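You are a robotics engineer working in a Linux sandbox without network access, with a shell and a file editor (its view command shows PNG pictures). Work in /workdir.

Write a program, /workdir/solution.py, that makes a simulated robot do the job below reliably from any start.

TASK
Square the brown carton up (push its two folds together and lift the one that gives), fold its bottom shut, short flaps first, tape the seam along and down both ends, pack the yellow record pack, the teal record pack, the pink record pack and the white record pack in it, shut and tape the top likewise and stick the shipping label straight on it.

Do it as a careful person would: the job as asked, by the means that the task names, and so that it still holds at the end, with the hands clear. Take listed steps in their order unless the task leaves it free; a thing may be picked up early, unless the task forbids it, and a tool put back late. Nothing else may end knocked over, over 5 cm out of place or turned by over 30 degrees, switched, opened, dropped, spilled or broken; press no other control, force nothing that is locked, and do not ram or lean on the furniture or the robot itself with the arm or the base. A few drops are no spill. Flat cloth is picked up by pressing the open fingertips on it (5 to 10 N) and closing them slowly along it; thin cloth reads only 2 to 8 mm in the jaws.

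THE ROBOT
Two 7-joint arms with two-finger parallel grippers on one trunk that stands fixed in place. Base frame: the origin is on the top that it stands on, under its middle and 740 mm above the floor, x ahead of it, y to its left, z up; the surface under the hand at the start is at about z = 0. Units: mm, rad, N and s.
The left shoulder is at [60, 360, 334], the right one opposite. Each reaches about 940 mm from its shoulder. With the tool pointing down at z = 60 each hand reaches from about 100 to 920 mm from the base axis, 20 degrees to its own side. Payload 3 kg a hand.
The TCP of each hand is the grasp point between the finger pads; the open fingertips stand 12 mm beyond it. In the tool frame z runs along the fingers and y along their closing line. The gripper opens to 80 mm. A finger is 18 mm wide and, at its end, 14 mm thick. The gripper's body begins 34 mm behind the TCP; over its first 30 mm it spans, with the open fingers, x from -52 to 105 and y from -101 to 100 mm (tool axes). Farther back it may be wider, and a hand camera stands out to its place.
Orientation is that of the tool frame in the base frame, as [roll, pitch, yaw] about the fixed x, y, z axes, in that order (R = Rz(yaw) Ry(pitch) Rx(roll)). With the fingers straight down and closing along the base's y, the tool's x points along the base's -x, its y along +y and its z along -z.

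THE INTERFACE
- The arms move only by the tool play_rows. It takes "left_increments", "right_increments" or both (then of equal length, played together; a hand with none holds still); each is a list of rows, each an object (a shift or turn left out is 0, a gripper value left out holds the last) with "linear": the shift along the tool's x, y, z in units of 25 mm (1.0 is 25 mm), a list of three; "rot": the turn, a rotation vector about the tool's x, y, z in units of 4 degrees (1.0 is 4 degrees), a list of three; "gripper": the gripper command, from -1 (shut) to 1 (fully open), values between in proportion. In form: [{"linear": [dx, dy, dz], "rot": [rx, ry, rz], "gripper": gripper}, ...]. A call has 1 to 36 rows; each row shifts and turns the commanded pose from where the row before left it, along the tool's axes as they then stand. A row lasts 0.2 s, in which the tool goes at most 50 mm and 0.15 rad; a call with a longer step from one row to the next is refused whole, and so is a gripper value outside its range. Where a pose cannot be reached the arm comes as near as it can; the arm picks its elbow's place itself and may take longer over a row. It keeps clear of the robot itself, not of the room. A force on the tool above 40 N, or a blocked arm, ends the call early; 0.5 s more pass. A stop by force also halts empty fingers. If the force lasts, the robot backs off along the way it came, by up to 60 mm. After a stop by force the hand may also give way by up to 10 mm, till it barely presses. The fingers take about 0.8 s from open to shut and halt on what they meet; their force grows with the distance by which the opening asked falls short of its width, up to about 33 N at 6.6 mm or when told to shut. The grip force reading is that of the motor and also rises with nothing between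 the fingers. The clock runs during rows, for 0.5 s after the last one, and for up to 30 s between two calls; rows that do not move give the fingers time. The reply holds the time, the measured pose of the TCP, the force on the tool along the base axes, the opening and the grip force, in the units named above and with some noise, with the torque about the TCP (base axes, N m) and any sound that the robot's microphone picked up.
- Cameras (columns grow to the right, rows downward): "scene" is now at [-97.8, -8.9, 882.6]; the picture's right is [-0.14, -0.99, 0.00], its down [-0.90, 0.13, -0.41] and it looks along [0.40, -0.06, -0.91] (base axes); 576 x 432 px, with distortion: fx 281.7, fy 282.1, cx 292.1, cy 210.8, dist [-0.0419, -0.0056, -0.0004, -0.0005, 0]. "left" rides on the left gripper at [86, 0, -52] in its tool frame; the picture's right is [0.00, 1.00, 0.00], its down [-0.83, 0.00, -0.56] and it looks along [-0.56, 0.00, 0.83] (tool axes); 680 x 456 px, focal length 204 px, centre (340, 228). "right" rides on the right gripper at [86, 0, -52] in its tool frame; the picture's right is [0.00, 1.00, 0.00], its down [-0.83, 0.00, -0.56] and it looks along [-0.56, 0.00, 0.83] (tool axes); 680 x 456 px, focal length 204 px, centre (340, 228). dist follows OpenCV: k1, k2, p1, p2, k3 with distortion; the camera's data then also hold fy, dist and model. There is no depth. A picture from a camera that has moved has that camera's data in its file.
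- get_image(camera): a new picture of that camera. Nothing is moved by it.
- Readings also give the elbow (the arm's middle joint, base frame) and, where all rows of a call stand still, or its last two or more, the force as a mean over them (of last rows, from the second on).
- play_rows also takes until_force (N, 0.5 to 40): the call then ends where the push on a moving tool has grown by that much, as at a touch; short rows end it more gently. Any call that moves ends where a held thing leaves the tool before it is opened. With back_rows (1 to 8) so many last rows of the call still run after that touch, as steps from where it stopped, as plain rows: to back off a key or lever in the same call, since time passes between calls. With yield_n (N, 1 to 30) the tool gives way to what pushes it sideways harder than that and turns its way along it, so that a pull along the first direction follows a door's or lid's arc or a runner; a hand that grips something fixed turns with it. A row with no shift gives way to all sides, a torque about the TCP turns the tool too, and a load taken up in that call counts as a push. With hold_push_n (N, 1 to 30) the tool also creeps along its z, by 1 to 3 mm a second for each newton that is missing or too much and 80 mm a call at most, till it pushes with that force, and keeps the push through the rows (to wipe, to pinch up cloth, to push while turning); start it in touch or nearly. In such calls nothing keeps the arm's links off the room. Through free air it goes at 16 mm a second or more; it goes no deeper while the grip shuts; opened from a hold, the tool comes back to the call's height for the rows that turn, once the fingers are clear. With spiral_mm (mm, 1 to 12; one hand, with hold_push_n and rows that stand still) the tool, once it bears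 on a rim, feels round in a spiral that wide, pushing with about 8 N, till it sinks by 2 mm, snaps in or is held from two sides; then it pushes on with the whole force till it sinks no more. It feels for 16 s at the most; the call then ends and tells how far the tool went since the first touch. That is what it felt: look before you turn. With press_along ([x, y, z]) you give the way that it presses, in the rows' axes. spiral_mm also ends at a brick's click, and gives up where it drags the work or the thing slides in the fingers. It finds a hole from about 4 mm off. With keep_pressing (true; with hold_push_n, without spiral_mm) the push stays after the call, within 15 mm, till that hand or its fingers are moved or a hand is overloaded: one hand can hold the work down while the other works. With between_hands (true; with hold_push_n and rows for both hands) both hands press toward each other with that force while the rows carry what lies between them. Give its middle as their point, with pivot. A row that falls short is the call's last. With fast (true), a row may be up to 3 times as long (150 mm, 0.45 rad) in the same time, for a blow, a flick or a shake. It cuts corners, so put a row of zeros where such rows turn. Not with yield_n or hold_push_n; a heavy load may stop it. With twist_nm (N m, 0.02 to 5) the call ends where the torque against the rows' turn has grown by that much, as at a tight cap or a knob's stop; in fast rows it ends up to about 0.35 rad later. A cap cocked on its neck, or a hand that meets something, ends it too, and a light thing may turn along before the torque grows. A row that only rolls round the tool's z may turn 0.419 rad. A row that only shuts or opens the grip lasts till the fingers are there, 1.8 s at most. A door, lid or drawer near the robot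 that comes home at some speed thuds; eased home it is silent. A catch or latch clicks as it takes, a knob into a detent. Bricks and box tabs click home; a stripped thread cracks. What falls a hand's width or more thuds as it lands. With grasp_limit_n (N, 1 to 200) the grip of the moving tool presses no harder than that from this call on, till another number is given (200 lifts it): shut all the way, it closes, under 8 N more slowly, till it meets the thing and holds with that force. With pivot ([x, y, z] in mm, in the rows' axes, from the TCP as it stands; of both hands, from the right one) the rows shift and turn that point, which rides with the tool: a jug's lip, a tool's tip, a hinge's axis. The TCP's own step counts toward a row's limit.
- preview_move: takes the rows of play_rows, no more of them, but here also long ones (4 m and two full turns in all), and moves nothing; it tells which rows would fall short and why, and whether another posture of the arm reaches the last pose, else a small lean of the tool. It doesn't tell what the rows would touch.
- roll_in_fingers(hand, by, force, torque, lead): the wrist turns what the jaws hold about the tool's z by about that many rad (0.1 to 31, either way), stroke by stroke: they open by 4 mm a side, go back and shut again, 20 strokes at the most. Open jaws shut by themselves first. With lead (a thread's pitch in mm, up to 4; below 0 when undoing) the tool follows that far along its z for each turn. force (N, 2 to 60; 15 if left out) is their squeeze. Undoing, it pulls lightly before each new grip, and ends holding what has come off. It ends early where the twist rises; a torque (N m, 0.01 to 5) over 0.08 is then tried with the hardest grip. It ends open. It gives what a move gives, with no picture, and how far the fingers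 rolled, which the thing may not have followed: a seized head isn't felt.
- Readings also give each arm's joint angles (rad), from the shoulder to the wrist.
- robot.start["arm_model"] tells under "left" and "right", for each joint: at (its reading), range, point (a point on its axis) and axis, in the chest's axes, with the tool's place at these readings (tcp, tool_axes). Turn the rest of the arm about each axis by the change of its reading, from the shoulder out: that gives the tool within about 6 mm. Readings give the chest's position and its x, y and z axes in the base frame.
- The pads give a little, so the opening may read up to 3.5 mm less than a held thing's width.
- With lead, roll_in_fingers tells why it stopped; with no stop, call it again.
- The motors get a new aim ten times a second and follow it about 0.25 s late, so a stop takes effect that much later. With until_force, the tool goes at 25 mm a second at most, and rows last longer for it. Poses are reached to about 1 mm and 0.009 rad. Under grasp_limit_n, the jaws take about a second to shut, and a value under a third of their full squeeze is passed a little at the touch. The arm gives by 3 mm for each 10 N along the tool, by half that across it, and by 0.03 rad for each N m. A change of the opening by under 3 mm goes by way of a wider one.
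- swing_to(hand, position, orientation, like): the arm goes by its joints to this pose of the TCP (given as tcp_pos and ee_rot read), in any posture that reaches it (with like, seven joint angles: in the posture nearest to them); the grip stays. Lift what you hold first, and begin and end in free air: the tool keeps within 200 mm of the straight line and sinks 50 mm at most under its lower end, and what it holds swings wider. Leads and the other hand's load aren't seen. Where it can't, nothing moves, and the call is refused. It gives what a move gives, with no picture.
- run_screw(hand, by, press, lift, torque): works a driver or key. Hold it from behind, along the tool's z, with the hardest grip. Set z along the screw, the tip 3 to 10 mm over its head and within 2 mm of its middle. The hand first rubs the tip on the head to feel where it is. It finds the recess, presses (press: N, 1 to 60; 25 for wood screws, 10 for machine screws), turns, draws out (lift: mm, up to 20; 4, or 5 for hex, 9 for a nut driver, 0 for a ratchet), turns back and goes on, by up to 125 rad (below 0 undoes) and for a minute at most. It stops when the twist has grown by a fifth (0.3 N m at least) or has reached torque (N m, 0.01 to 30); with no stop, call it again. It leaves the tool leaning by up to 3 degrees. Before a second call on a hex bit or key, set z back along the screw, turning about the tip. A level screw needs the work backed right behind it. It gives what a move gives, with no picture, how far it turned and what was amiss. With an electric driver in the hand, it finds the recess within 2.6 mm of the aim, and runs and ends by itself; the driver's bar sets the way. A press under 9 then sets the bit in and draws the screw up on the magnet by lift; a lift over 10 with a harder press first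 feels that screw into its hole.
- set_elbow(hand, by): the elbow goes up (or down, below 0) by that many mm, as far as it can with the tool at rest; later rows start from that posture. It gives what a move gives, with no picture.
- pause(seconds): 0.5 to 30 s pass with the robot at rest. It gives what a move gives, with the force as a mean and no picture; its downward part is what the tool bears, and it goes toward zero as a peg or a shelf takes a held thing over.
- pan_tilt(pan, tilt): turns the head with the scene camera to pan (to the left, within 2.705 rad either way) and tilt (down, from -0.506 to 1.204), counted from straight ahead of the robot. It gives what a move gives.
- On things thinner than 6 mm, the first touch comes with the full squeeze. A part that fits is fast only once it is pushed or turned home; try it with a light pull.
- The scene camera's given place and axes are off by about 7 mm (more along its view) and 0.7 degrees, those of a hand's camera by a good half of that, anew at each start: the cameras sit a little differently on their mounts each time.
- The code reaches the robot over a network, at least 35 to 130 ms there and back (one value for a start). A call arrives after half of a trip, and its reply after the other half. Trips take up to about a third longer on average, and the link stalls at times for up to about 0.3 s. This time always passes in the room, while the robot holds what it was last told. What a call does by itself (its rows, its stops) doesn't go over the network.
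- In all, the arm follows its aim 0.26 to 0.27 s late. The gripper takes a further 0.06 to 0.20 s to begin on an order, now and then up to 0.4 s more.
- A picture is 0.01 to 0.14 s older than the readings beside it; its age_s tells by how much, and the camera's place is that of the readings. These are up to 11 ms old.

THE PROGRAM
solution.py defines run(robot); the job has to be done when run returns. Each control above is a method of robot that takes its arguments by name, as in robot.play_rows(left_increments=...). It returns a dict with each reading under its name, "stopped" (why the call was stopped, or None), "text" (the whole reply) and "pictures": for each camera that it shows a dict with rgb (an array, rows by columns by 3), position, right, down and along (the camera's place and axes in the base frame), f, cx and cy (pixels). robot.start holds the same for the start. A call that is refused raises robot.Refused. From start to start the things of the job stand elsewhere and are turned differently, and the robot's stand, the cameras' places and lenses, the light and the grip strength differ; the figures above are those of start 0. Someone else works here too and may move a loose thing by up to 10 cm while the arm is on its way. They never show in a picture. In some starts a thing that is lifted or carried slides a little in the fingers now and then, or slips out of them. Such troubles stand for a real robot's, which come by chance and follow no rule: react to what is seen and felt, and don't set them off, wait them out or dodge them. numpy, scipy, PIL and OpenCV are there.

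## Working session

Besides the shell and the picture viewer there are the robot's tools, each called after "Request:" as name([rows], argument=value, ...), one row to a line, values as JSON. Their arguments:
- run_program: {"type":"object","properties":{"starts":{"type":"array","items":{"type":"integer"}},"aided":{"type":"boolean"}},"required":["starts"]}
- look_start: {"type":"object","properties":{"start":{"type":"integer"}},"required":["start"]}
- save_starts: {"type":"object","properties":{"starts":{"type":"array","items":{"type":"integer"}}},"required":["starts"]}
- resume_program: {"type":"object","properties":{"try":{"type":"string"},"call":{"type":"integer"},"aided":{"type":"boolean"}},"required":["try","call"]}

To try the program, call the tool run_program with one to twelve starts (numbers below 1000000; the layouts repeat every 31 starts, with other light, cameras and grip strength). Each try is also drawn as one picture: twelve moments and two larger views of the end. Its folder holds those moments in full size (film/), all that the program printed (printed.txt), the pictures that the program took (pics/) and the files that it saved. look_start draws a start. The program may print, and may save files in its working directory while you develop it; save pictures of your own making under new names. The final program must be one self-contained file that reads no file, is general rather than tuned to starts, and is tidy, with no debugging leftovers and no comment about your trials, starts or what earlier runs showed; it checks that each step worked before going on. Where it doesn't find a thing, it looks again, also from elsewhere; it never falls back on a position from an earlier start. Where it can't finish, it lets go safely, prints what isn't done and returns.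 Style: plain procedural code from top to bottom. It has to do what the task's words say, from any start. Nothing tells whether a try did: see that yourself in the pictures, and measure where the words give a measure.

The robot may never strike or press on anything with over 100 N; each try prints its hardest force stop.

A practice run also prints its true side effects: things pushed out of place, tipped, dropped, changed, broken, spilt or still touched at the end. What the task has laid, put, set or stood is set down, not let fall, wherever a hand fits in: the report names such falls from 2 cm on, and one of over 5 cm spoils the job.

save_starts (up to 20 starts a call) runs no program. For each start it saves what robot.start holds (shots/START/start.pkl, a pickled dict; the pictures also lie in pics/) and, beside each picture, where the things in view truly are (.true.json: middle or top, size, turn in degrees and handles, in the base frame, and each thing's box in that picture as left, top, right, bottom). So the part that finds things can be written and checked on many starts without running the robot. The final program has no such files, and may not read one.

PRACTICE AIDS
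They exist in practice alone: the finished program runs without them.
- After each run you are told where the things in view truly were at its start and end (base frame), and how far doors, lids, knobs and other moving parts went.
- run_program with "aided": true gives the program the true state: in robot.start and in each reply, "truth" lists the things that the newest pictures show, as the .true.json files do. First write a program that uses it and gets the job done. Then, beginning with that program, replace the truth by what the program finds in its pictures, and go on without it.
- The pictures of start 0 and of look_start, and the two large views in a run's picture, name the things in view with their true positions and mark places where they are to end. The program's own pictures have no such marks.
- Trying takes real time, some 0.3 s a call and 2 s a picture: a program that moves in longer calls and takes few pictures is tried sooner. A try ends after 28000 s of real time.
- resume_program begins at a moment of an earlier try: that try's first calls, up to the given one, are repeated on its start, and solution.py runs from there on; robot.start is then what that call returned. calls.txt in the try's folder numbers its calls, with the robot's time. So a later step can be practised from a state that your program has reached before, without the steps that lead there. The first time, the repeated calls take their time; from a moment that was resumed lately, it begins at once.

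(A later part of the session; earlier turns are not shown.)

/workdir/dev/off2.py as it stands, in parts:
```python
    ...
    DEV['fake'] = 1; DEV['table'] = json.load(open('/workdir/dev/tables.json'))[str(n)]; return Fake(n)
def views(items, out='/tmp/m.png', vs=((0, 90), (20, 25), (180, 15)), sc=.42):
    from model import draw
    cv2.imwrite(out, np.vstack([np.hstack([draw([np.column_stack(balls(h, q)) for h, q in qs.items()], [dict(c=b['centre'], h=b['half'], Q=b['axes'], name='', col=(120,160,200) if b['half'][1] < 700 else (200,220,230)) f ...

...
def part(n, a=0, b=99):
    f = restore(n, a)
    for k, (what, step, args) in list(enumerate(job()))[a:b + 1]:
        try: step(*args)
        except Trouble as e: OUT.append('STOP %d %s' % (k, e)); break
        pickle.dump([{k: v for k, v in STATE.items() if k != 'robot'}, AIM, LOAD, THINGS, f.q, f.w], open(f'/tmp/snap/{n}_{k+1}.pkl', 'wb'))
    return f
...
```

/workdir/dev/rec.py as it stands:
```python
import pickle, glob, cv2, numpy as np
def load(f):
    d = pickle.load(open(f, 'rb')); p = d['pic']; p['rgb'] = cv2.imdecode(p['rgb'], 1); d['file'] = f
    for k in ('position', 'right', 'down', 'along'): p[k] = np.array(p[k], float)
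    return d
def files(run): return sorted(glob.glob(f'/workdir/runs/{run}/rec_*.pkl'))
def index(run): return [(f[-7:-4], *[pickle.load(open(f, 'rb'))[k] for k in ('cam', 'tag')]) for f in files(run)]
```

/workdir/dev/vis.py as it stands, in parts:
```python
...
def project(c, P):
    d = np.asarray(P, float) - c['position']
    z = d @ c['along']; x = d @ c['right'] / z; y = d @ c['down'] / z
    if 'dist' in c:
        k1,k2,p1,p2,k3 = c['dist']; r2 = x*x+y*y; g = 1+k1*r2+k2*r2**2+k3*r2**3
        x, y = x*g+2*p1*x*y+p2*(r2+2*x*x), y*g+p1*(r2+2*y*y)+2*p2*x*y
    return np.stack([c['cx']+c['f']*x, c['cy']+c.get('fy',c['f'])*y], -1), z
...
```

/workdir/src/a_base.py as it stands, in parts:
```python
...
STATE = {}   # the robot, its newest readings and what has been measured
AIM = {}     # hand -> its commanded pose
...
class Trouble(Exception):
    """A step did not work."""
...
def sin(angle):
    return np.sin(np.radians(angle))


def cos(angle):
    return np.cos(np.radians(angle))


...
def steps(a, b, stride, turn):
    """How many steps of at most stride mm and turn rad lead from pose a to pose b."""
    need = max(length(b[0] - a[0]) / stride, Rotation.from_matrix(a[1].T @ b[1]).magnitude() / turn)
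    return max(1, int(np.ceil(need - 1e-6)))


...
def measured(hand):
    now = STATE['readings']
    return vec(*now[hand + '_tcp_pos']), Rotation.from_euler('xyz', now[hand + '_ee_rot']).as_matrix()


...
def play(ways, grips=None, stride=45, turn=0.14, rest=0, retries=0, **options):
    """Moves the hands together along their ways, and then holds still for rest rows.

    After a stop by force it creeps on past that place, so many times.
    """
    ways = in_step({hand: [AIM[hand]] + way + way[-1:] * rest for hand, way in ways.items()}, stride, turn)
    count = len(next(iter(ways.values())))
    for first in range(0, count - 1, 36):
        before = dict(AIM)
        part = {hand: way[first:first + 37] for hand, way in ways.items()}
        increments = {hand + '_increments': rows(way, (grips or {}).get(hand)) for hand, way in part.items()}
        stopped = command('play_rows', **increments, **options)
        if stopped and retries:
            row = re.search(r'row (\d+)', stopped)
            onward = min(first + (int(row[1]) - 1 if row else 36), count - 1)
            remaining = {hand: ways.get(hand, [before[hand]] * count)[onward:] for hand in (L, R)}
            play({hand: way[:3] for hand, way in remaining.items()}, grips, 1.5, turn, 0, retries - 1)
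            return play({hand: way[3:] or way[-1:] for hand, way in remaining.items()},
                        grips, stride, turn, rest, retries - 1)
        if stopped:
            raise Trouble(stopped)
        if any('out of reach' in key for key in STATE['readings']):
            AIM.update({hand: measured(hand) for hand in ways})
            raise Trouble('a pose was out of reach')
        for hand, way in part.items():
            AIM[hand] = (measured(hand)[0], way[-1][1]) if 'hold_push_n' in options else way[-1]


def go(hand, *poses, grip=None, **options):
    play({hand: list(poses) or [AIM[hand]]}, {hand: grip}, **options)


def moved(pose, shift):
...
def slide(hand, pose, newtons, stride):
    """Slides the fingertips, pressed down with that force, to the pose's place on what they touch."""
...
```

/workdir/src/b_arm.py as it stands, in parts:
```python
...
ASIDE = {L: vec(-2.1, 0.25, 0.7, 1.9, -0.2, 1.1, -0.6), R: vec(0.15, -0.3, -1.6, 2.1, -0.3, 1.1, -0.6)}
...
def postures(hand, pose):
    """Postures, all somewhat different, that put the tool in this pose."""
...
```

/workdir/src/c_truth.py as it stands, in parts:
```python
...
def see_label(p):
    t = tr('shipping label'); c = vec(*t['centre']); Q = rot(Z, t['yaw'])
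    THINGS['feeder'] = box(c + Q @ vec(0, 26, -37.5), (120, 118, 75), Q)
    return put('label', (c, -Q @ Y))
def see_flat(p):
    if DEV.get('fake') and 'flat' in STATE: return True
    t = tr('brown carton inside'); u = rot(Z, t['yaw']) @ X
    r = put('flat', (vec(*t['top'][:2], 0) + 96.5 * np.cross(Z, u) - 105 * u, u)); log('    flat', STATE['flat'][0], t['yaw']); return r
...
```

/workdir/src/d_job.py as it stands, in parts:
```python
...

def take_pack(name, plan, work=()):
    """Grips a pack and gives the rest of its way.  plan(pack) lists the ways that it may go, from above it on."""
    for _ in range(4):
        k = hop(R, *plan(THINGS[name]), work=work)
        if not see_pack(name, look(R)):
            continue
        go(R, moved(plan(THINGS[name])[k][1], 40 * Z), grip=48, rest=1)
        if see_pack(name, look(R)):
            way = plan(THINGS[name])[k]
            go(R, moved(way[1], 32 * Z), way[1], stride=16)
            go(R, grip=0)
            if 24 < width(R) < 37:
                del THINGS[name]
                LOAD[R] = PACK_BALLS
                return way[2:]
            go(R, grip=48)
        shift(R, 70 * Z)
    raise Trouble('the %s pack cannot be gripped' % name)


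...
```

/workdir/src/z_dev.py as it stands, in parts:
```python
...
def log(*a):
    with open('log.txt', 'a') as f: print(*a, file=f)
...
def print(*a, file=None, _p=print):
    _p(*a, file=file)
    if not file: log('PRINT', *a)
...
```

```bash
cd /workdir/runs; for s in 18 19 9; do echo == $s; grep -v -E "settle|let_go" 065_start$s/log.txt | uniq | head -19 | cut -c1-190; done
```

```text
== 18
#3 7 survey/hop bw=178  
    flat [259.6 -37.3   0. ] -110.0
  COST 0.91 twice/take_gun/hop
#10 17 twice/take_gun r(109,-556,101) F(0,0,0) w50   
#12 18 twice/take_gun r(110,-546,78) F(0,0,0) w50   
#14 20 twice/take_gun r(110,-533,43) F(0,0,0) w50   {'right hand out of reach, approached as far as the arm can': 'row 4 (row 4: the arm would meet the rob'}
PRINT Stopped at b: a pose was out of reach.
PRINT Not done: b
END cpu 1
== 19
#3 7 survey/hop bw=178  
    flat [205.9  30.8   0. ] -93.0
  COST 0.58 twice/take_gun/hop
#11 17 twice/take_gun r(103,-577,101) F(0,0,0) w50   
#13 18 twice/take_gun r(104,-569,78) F(0,1,0) w50   
#15 21 twice/take_gun r(105,-552,36) F(0,-2,3) w50   
#16 22 twice/take_gun/lift r(105,-554,38) F(0,-2,10) w28   
#17 23 twice/take_gun/lift r(104,-585,130) F(-1,0,-4) w22 RED(150,-570,127 y-6)  
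    held gun [-0.2 -0.3  2.9] 21 True
[ 0.2  1.  -1.8  2.9  1.3  1.7  0.6] {'name': 'red tape gun', 'centre': [149.0, -570.0, 127.0], 'size': [307.0, 125.0, 58.0], 'yaw': -6.0, 'tilt': 21, 'foot_top_z': [76.0, 179.0], 'handles':
    held gun [ 0.5 -0.7  3.8] 2 True
#22 31 twice/put_gun_back r(106,-589,61) F(0,-1,-4) w22   
#23 37 twice/put_gun_back/feel r(105,-588,40) F(0,1,-4) w22  touch 
#25 40 twice/put_gun_back r(106,-590,111) F(0,2,0) w50   
#26 look RED(151,-575,29 y-6)
[151.0, -575.0, 29.0] -6.0
#28 42 twice/take_gun r(105,-590,106) F(0,0,0) w50   
#30 43 twice/take_gun r(107,-589,80) F(1,0,0) w50   
#32 45 twice/take_gun r(108,-587,37) F(1,-1,0) w50   
== 9
    flat [232.5  29.    0. ] -90.0
  COST 0.67 twice/take_gun/hop
#10 18 twice/take_gun r(100,-586,105) F(0,0,0) w50   
#12 19 twice/take_gun r(101,-582,81) F(0,0,1) w50   
#14 21 twice/take_gun r(98,-572,37) F(0,-1,3) w50   
#15 23 twice/take_gun/lift r(97,-573,37) F(1,-2,5) w22 RED(142,-557,34 y-2)  
#16 24 twice/take_gun/lift r(98,-589,135) F(-1,0,-4) w22 RED(142,-572,131 y-1)  
    held gun [ 1.3 -0.1  0.7] 10 True
[ 0.3  1.2 -1.8  3.   1.4  1.8  0.5] {'name': 'red tape gun', 'centre': [142.0, -572.0, 131.0], 'size': [307.0, 125.0, 58.0], 'yaw': -1.0, 'tilt': 10, 'foot_top_z': [91.0, 171.0], 'handles':
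    held gun [0.8 0.  0.2] 0 True
#21 33 twice/put_gun_back r(100,-590,60) F(0,0,-5) w22   
#22 39 twice/put_gun_back/feel r(100,-591,36) F(0,0,-4) w22  touch 
#24 42 twice/put_gun_back r(100,-590,112) F(0,-1,0) w50   
#25 look RED(144,-575,29 y-1)
[144.0, -575.0, 29.0] -1.0
#27 44 twice/take_gun r(100,-591,106) F(0,0,0) w50   
#29 45 twice/take_gun r(100,-591,79) F(0,0,1) w50   
#31 47 twice/take_gun r(103,-592,38) F(-1,0,0) w50   
#32 48 twice/take_gun/lift r(102,-592,38) F(0,0,0) w22   
```

```bash
cd /workdir/dev; export OMP_NUM_THREADS=1
python3 - <<'E'
from rec import *; from ed import *
r=pickle.load(open(files('065_start18')[-1],'rb'))['r']; print([l for l in r['text'].split('\n') if 'reach' in l or 'command' in l])
sub('a_base', """        if any('out of reach' in key for key in STATE['readings']):
            AIM.update({hand: measured(hand) for hand in ways})
            raise Trouble('a pose was out of reach')
        for hand, way in part.items():
            AIM[hand] = (measured(hand)[0], way[-1][1]) if 'hold_push_n' in options else way[-1]
""", """        for hand, way in part.items():
            AIM[hand] = (measured(hand)[0], way[-1][1]) if 'hold_push_n' in options else way[-1]
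        for hand, way in part.items():
            if any(key.startswith(hand + ' hand out of reach') for key in STATE['readings']):
                AIM[hand] = measured(hand)
                if steps(AIM[hand], way[-1], 12, 0.08) > 1:
                    raise Trouble('a pose is out of reach')
""")
ix=index('064_start8'); print(' '.join(f"{n}{c[0]}" + (':'+t.replace('take_','') if t!=p else '') for (n,c,t),p in zip(ix,['']+[i[2] for i in ix])))
E
cat > show.py <<'E'
import sys; from rec import *
cols, sc = int(sys.argv[1]), float(sys.argv[2]); ims = []
for a in sys.argv[3:]:
    if 'start' in a: run = a; continue
    d = load(f'/workdir/runs/{run}/rec_{int(a):03d}.pkl'); im = np.zeros((456, 680, 3), 'u1'); r = d['pic']['rgb'][:, :, ::-1]; im[:r.shape[0], :r.shape[1]] = r
    im = cv2.resize(im, None, fx=sc, fy=sc, interpolation=cv2.INTER_AREA if sc < 1 else cv2.INTER_CUBIC); cv2.putText(im, a + d['cam'][0] + ' ' + d['tag'], (3, 12), 0, .4, (255, 0, 0)); ims.append(im)
ims += [ims[0] * 0] * (-len(ims) % cols); cv2.imwrite('/tmp/m.png', np.vstack([np.hstack(ims[k:k + cols]) for k in range(0, len(ims), cols)]))
E
cat /tmp/all0.txt
```

```text
["right hand out of reach, approached as far as the arm can: row 4 (row 4: the arm would meet the robot's body; short by 8.0 mm and 0.0 rad)"]
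004r:survey 006r 007s 010r:park.white/pack 012r 017r:park.white/see_held_pack 024r:park.pink/pack 026r 031r:park.pink/see_held_pack 038r:park.teal/pack 040r 045r:park.teal/see_held_pack 051r:park.yellow/pack 053r 059r:park.yellow/see_held_pack 063s:drag 068l 069s 080s 082l 083s 094s 101l:square 102r 103s 115l 116r 117s 122l:stand_up/carry 123r 124s 135l:shut 136r 137s 141l:shut.over 142r 143s 149l:shut.brace 150r 151s 155l:shut.again 156r 157s 159l:shut.press 160r 161s 164l:tape 165r 166s 172r:tape/gun 182r:tape/see_held_gun 202r:tape/put_gun_back/see_held_gun 207s:tape 210l:turn_over/carry 211r 212s 228l:splay 229r 230s 243r:stow.yellow/pack 245r 249s:stow.yellow 251r:stow.yellow/see_held_pack 257r:stow.yellow 260r:stow.teal/pack 262r 266s:stow.teal 268r:stow.teal/see_held_pack 274r:stow.teal 277r:stow.pink/pack 279r 283s:stow.pink 285r:stow.pink/see_held_pack 291r:stow.pink 295r:stow.white/pack 297r 301s:stow.white 303r:stow.white/see_held_pack 309r:stow.white 314l:shut 315r 316s 320l:shut.over 321r 322s 329l:shut.brace 330r 331s 337l:shut.again 338r 339s 341l:shut.press 342r 343s 346l:tape 347r 348s 353r:tape/gun 365r:tape/see_held_gun 386r:tape/put_gun_back/see_held_gun 391s:tape 394s:stick_label/label 400l 402l 414l:stick_label 415r 416s 419l:stick_label.lay 420r 421s 438s:stick_label.wipe 439l: 440r 441s
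```

```bash
cd /workdir/dev; python3 show.py 4 0.56 064_start8 4 6 7 24 26 31 68 69 101 102 103 115 117 122 123 124; cp /tmp/m.png /tmp/a.png; python3 show.py 4 0.56 064_start8 135 136 137 143 149 150 151 157 164 165 166 172 182 210 212 230
```

```text
(no output)
```

View /tmp/a.png

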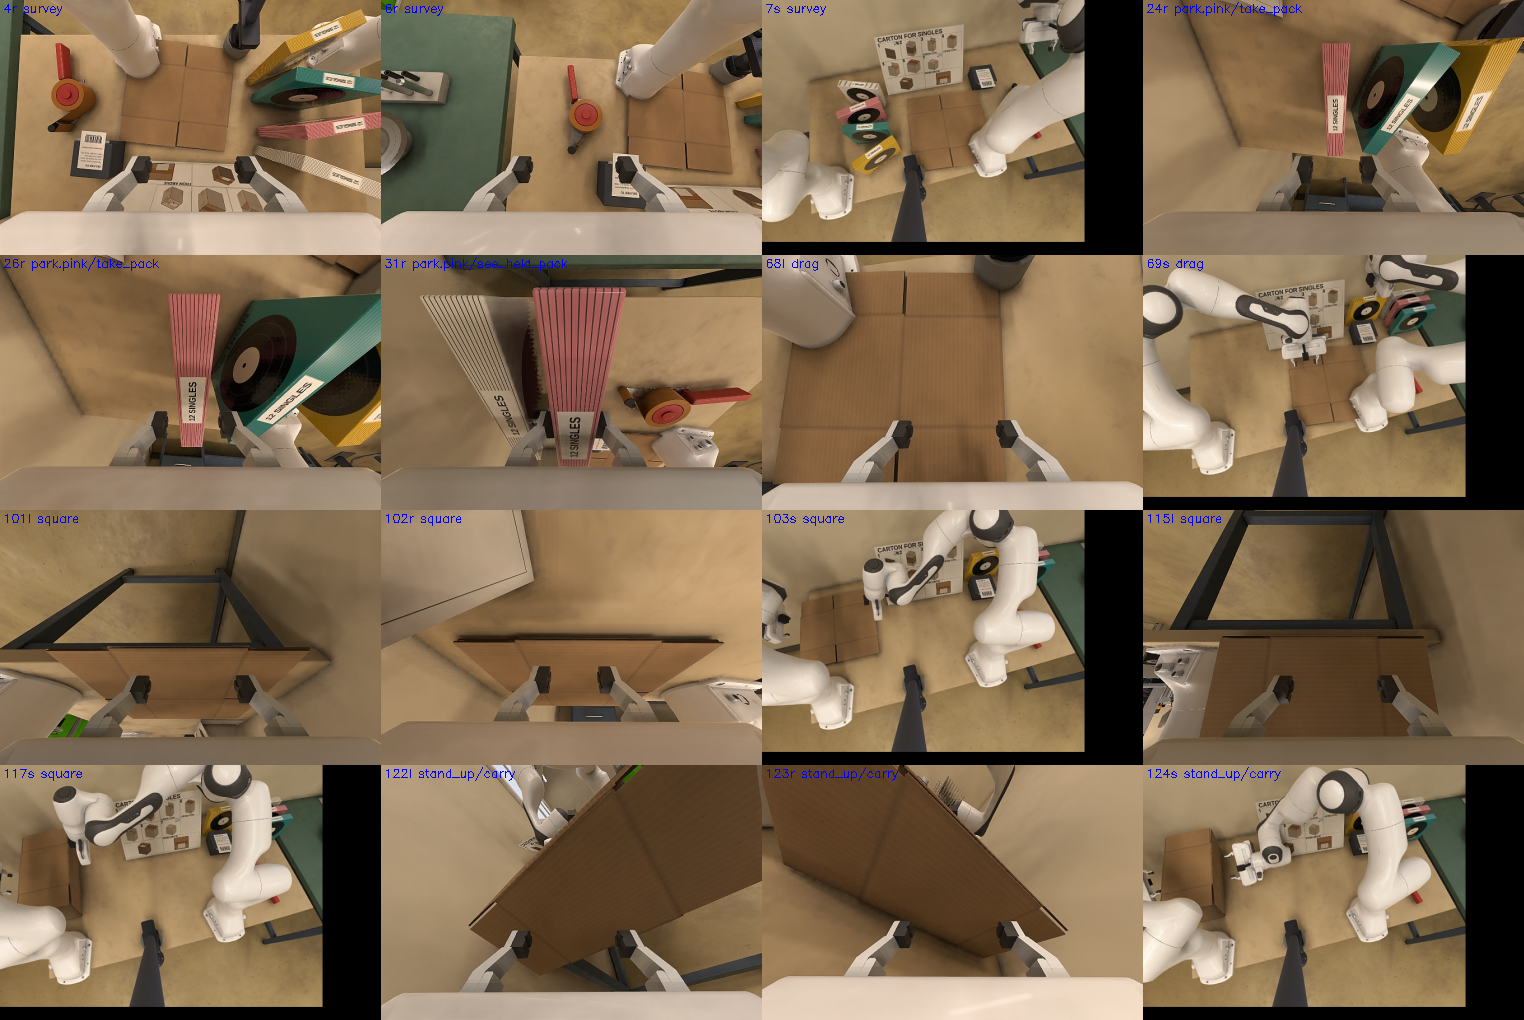

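View /tmp/m.png

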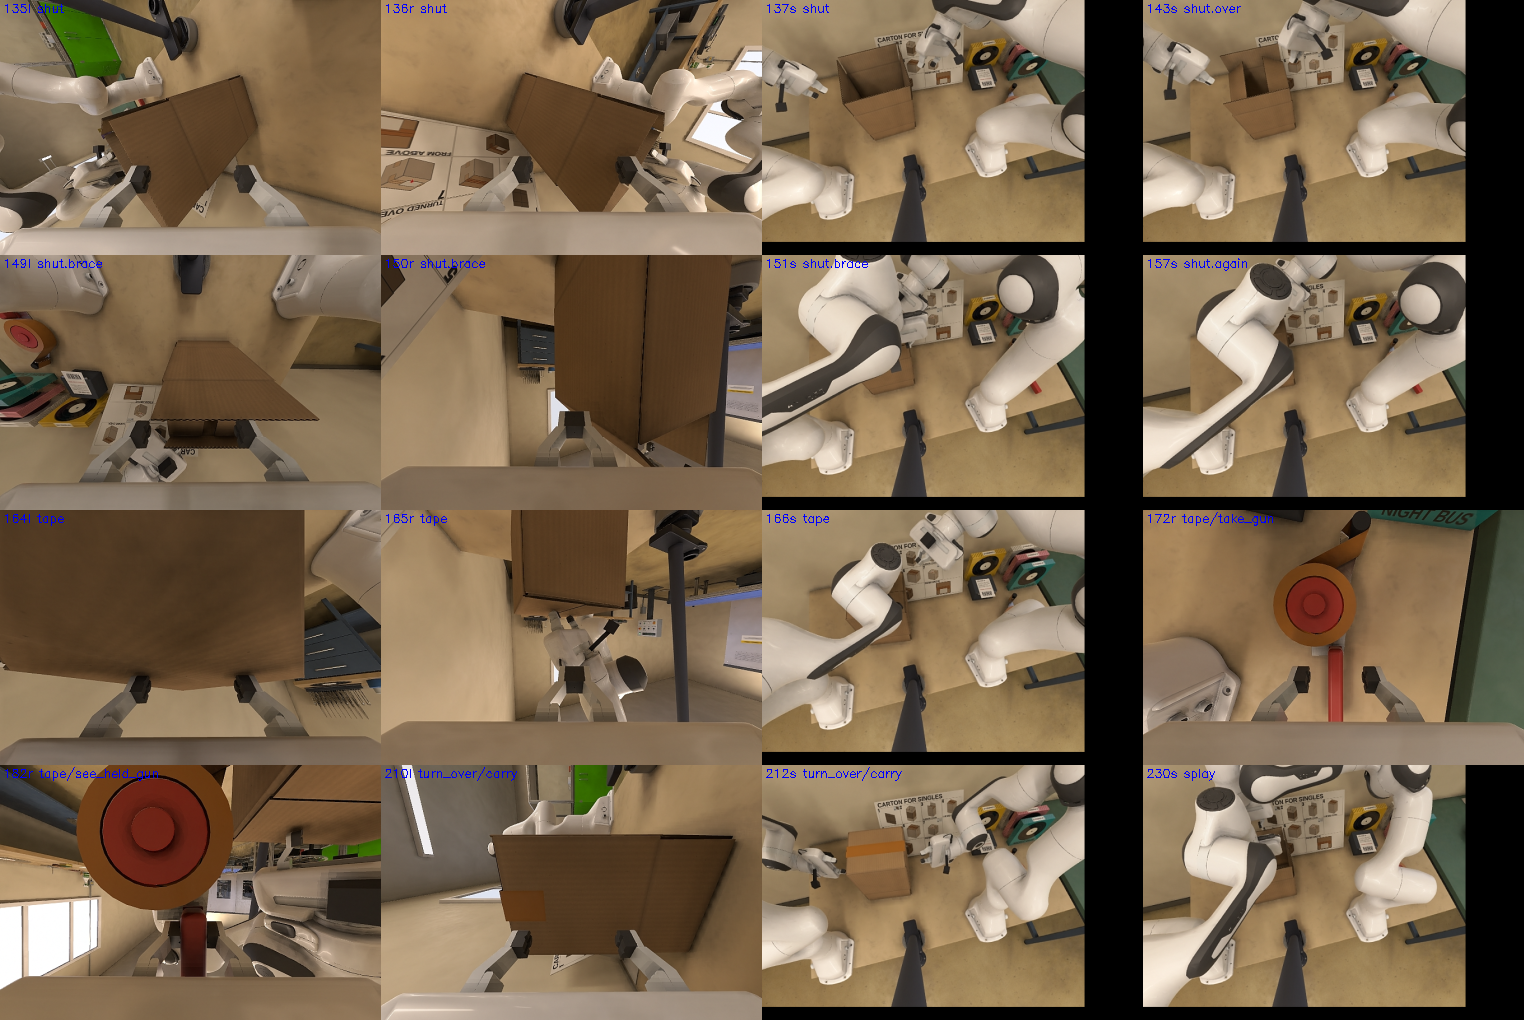

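```bash
cd /workdir/dev; export OMP_NUM_THREADS=1
cat /tmp/all0.txt; python3 - <<'E'
from rec import *; import vis
np.set_printoptions(precision=2,suppress=True,linewidth=200)
K=load('/workdir/runs/064_start25/rec_007.pkl')['known']
for n,t in K.items(): print(n.replace('brown carton','c'), t.get('centre'), t.get('size'), end='; ')
print()
S={}
for run in sorted(glob.glob('/workdir/runs/06[34]_*')):
    ref={}
    for f in files(run.split('/')[-1]):
        d=pickle.load(open(f,'rb'))
        if not (d['tag'] in ('survey','tape/take_gun','turn_over/carry','shut','drag') or d['tag'].endswith('take_pack')): continue
        d=load(f); p=d['pic']; im=np.log(cv2.blur(p['rgb'].astype('f'),(3,3))+8); F=np.dstack([im.mean(2),im[...,0]-im[...,1],im[...,1]-im[...,2]])
        if d['cam'] not in ref:
            px,z=vis.project(p,np.array([(x,y,0) for x in range(0,600,20) for y in range(-780,400,20)])); ok=(z>0)&(px>0).all(1)&(px[:,0]<570)&(px[:,1]<370); px=px[ok].astype(int)
            ref[d['cam']]=np.median(F[px[:,1],px[:,0]],0); S.setdefault('REF',[]).append(ref[d['cam']])
        def put(k,P):
            px,z=vis.project(p,np.array(P,float))
            if z>0 and 0<px[0]<575 and 0<px[1]<370: S.setdefault(k,[]).append(np.r_[F[int(px[1]),int(px[0])],F[int(px[1]),int(px[0])]-ref[d['cam']]])
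        for n,t in d['truth'].items():
            if 'centre' not in t: continue
            c=np.array(t['centre']); a=np.radians(t.get('yaw',0)); u=np.array([np.cos(a),np.sin(a),0]); v=np.array([-u[1],u[0],0])
            if 'pack' in n: [put(n,c+k*u+(0,0,92)) for k in (-70,-55,55,70)]
            elif 'gun' in n: put('hub',c+60*u+9*v+(0,0,26)); put('roll',c+82*u+9*v+(0,0,24)); put('handle',c-70*u-17*v+(0,0,14))
            elif 'carton' in n: put('carton',c)
            elif 'shipping' in n: put('label',c+34*u)
            elif 'feeder' in n: put('feeder',c+52*u+(0,0,36))
            elif 'leaflet' in n: put('leaflet',c-200*u-70*v-(0,0,100))
        if d['tag']=='survey': [put('table',P) for P in ((500,-700,0),(560,330,0),(20,-760,0))]
for k,v in S.items(): q=np.percentile(v,[10,50,90],axis=0); print(k,len(v),*q.T)
E
```

```text
yellow record pack [139.0, 155.0, 92.0] [184.0, 32.0, 184.0]; c inside None [198.0, 168.0]; teal record pack [219.0, 159.0, 92.0] [184.0, 32.0, 184.0]; pink record pack [299.0, 155.0, 92.0] [184.0, 32.0, 184.0]; white record pack [379.0, 159.0, 92.0] [184.0, 32.0, 184.0]; shipping label [324.0, -470.0, 75.0] [76.0, 114.0, 0.0]; leaflet [540.0, -180.0, 133.0] [420.0, 193.0, 265.0]; c back top flap [363.0, -270.0, 12.0] None; c front top flap [363.0, -90.0, 2.0] None; c left top flap [359.0, -75.0, 9.0] None; label feeder [350.0, -470.0, 38.0] [120.0, 118.0, 75.0]; c back wall [214.0, -270.0, 12.0] None; c left wall [214.0, -75.0, 9.0] None; c left bottom flap [69.0, -75.0, 9.0] None; c back bottom flap [65.0, -270.0, 12.0] None; c front bottom flap [65.0, -90.0, 2.0] None; red tape gun [158.0, -598.0, 29.0] [307.0, 125.0, 58.0]; 
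REF 48 [4.64 4.72 4.82] [0.16 0.2  0.29] [0.31 0.37 0.44]
yellow record pack 898 [4.3  4.69 5.06] [0.09 0.26 0.31] [0.2  0.82 1.22] [-0.4  -0.04  0.3 ] [-0.09  0.07  0.1 ] [-0.12  0.47  0.87]
teal record pack 915 [4.21 4.48 4.98] [-0.62 -0.35  0.24] [0.07 0.14 0.38] [-0.52 -0.23  0.28] [-0.8  -0.54  0.  ] [-0.27 -0.2   0.  ]
pink record pack 892 [4.32 4.78 5.08] [0.18 0.44 0.53] [0.04 0.1  0.39] [-0.37  0.05  0.33] [-0.03  0.25  0.33] [-0.28 -0.24  0.  ]
label 180 [4.16 5.08 5.33] [0.03 0.09 0.25] [0.1  0.15 0.38] [-0.54  0.35  0.56] [-0.12 -0.11  0.01] [-0.23 -0.21  0.01]
leaflet 88 [4.08 4.83 5.14] [0.06 0.11 0.23] [0.12 0.19 0.43] [-0.68  0.18  0.41] [-0.12 -0.08  0.01] [-0.23 -0.15  0.08]
carton 1189 [4.16 4.5  4.72] [0.23 0.29 0.33] [0.37 0.44 0.51] [-0.54 -0.24 -0.01] [0.   0.09 0.12] [0.01 0.08 0.14]
feeder 132 [4.05 4.25 5.  ] [0.01 0.07 0.2 ] [0.06 0.12 0.36] [-0.7  -0.51  0.35] [-0.17 -0.12  0.02] [-0.29 -0.21  0.04]
table 96 [4.77 4.99 5.16] [0.14 0.18 0.22] [0.27 0.33 0.4 ] [-0.01  0.28  0.42] [-0.03 -0.01  0.02] [-0.06 -0.01  0.06]
hub 133 [4.14 4.97 5.42] [0.04 0.12 1.03] [0.07 0.16 0.25] [-0.5   0.28  0.57] [-0.12 -0.09  0.84] [-0.23 -0.18 -0.11]
roll 134 [4.28 4.59 5.38] [0.05 0.33 0.49] [0.08 0.34 0.86] [-0.42 -0.1   0.52] [-0.11  0.13  0.29] [-0.23  0.02  0.51]
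handle 130 [4.37 4.95 5.48] [0.05 0.19 0.93] [0.07 0.13 0.23] [-0.34  0.2   0.69] [-0.14 -0.01  0.75] [-0.27 -0.2  -0.14]
white record pack 815 [4.35 4.97 5.18] [0.06 0.11 0.26] [0.13 0.19 0.38] [-0.37  0.24  0.44] [-0.11 -0.09  0.01] [-0.19 -0.14  0.01]
```

```bash
cd /workdir; ls; ls src dev; wc -l src/*.py; tail -60 /tmp/all0.txt
```

```text
__pycache__
dev
pics
runs
shots
solution.py
src
start0
dev:
all.sh
b.sh
e1.py
ed.py
fake.py
gun.py
kin.py
last.sh
lib1.py
lib2.py
mk.sh
model.py
mont.py
off.py
off2.py
old
opt1.py
opt2.py
opt3.py
opt4.py
opt5.py
opt6.py
opt7.py
r25.py
rec.py
res.sh
s1.py
s2.py
s3.py
s4.py
s5.py
s6.py
s7.py
show.py
t1.py
t2.py
t3.py
t4.py
t5.py
t6.py
tables.json
vis.py
why.py
world.py

src:
a_base.py
b_arm.py
c_truth.py
d_job.py
z_dev.py
  274 src/a_base.py
  296 src/b_arm.py
   58 src/c_truth.py
  688 src/d_job.py
   67 src/z_dev.py
 1383 total
```

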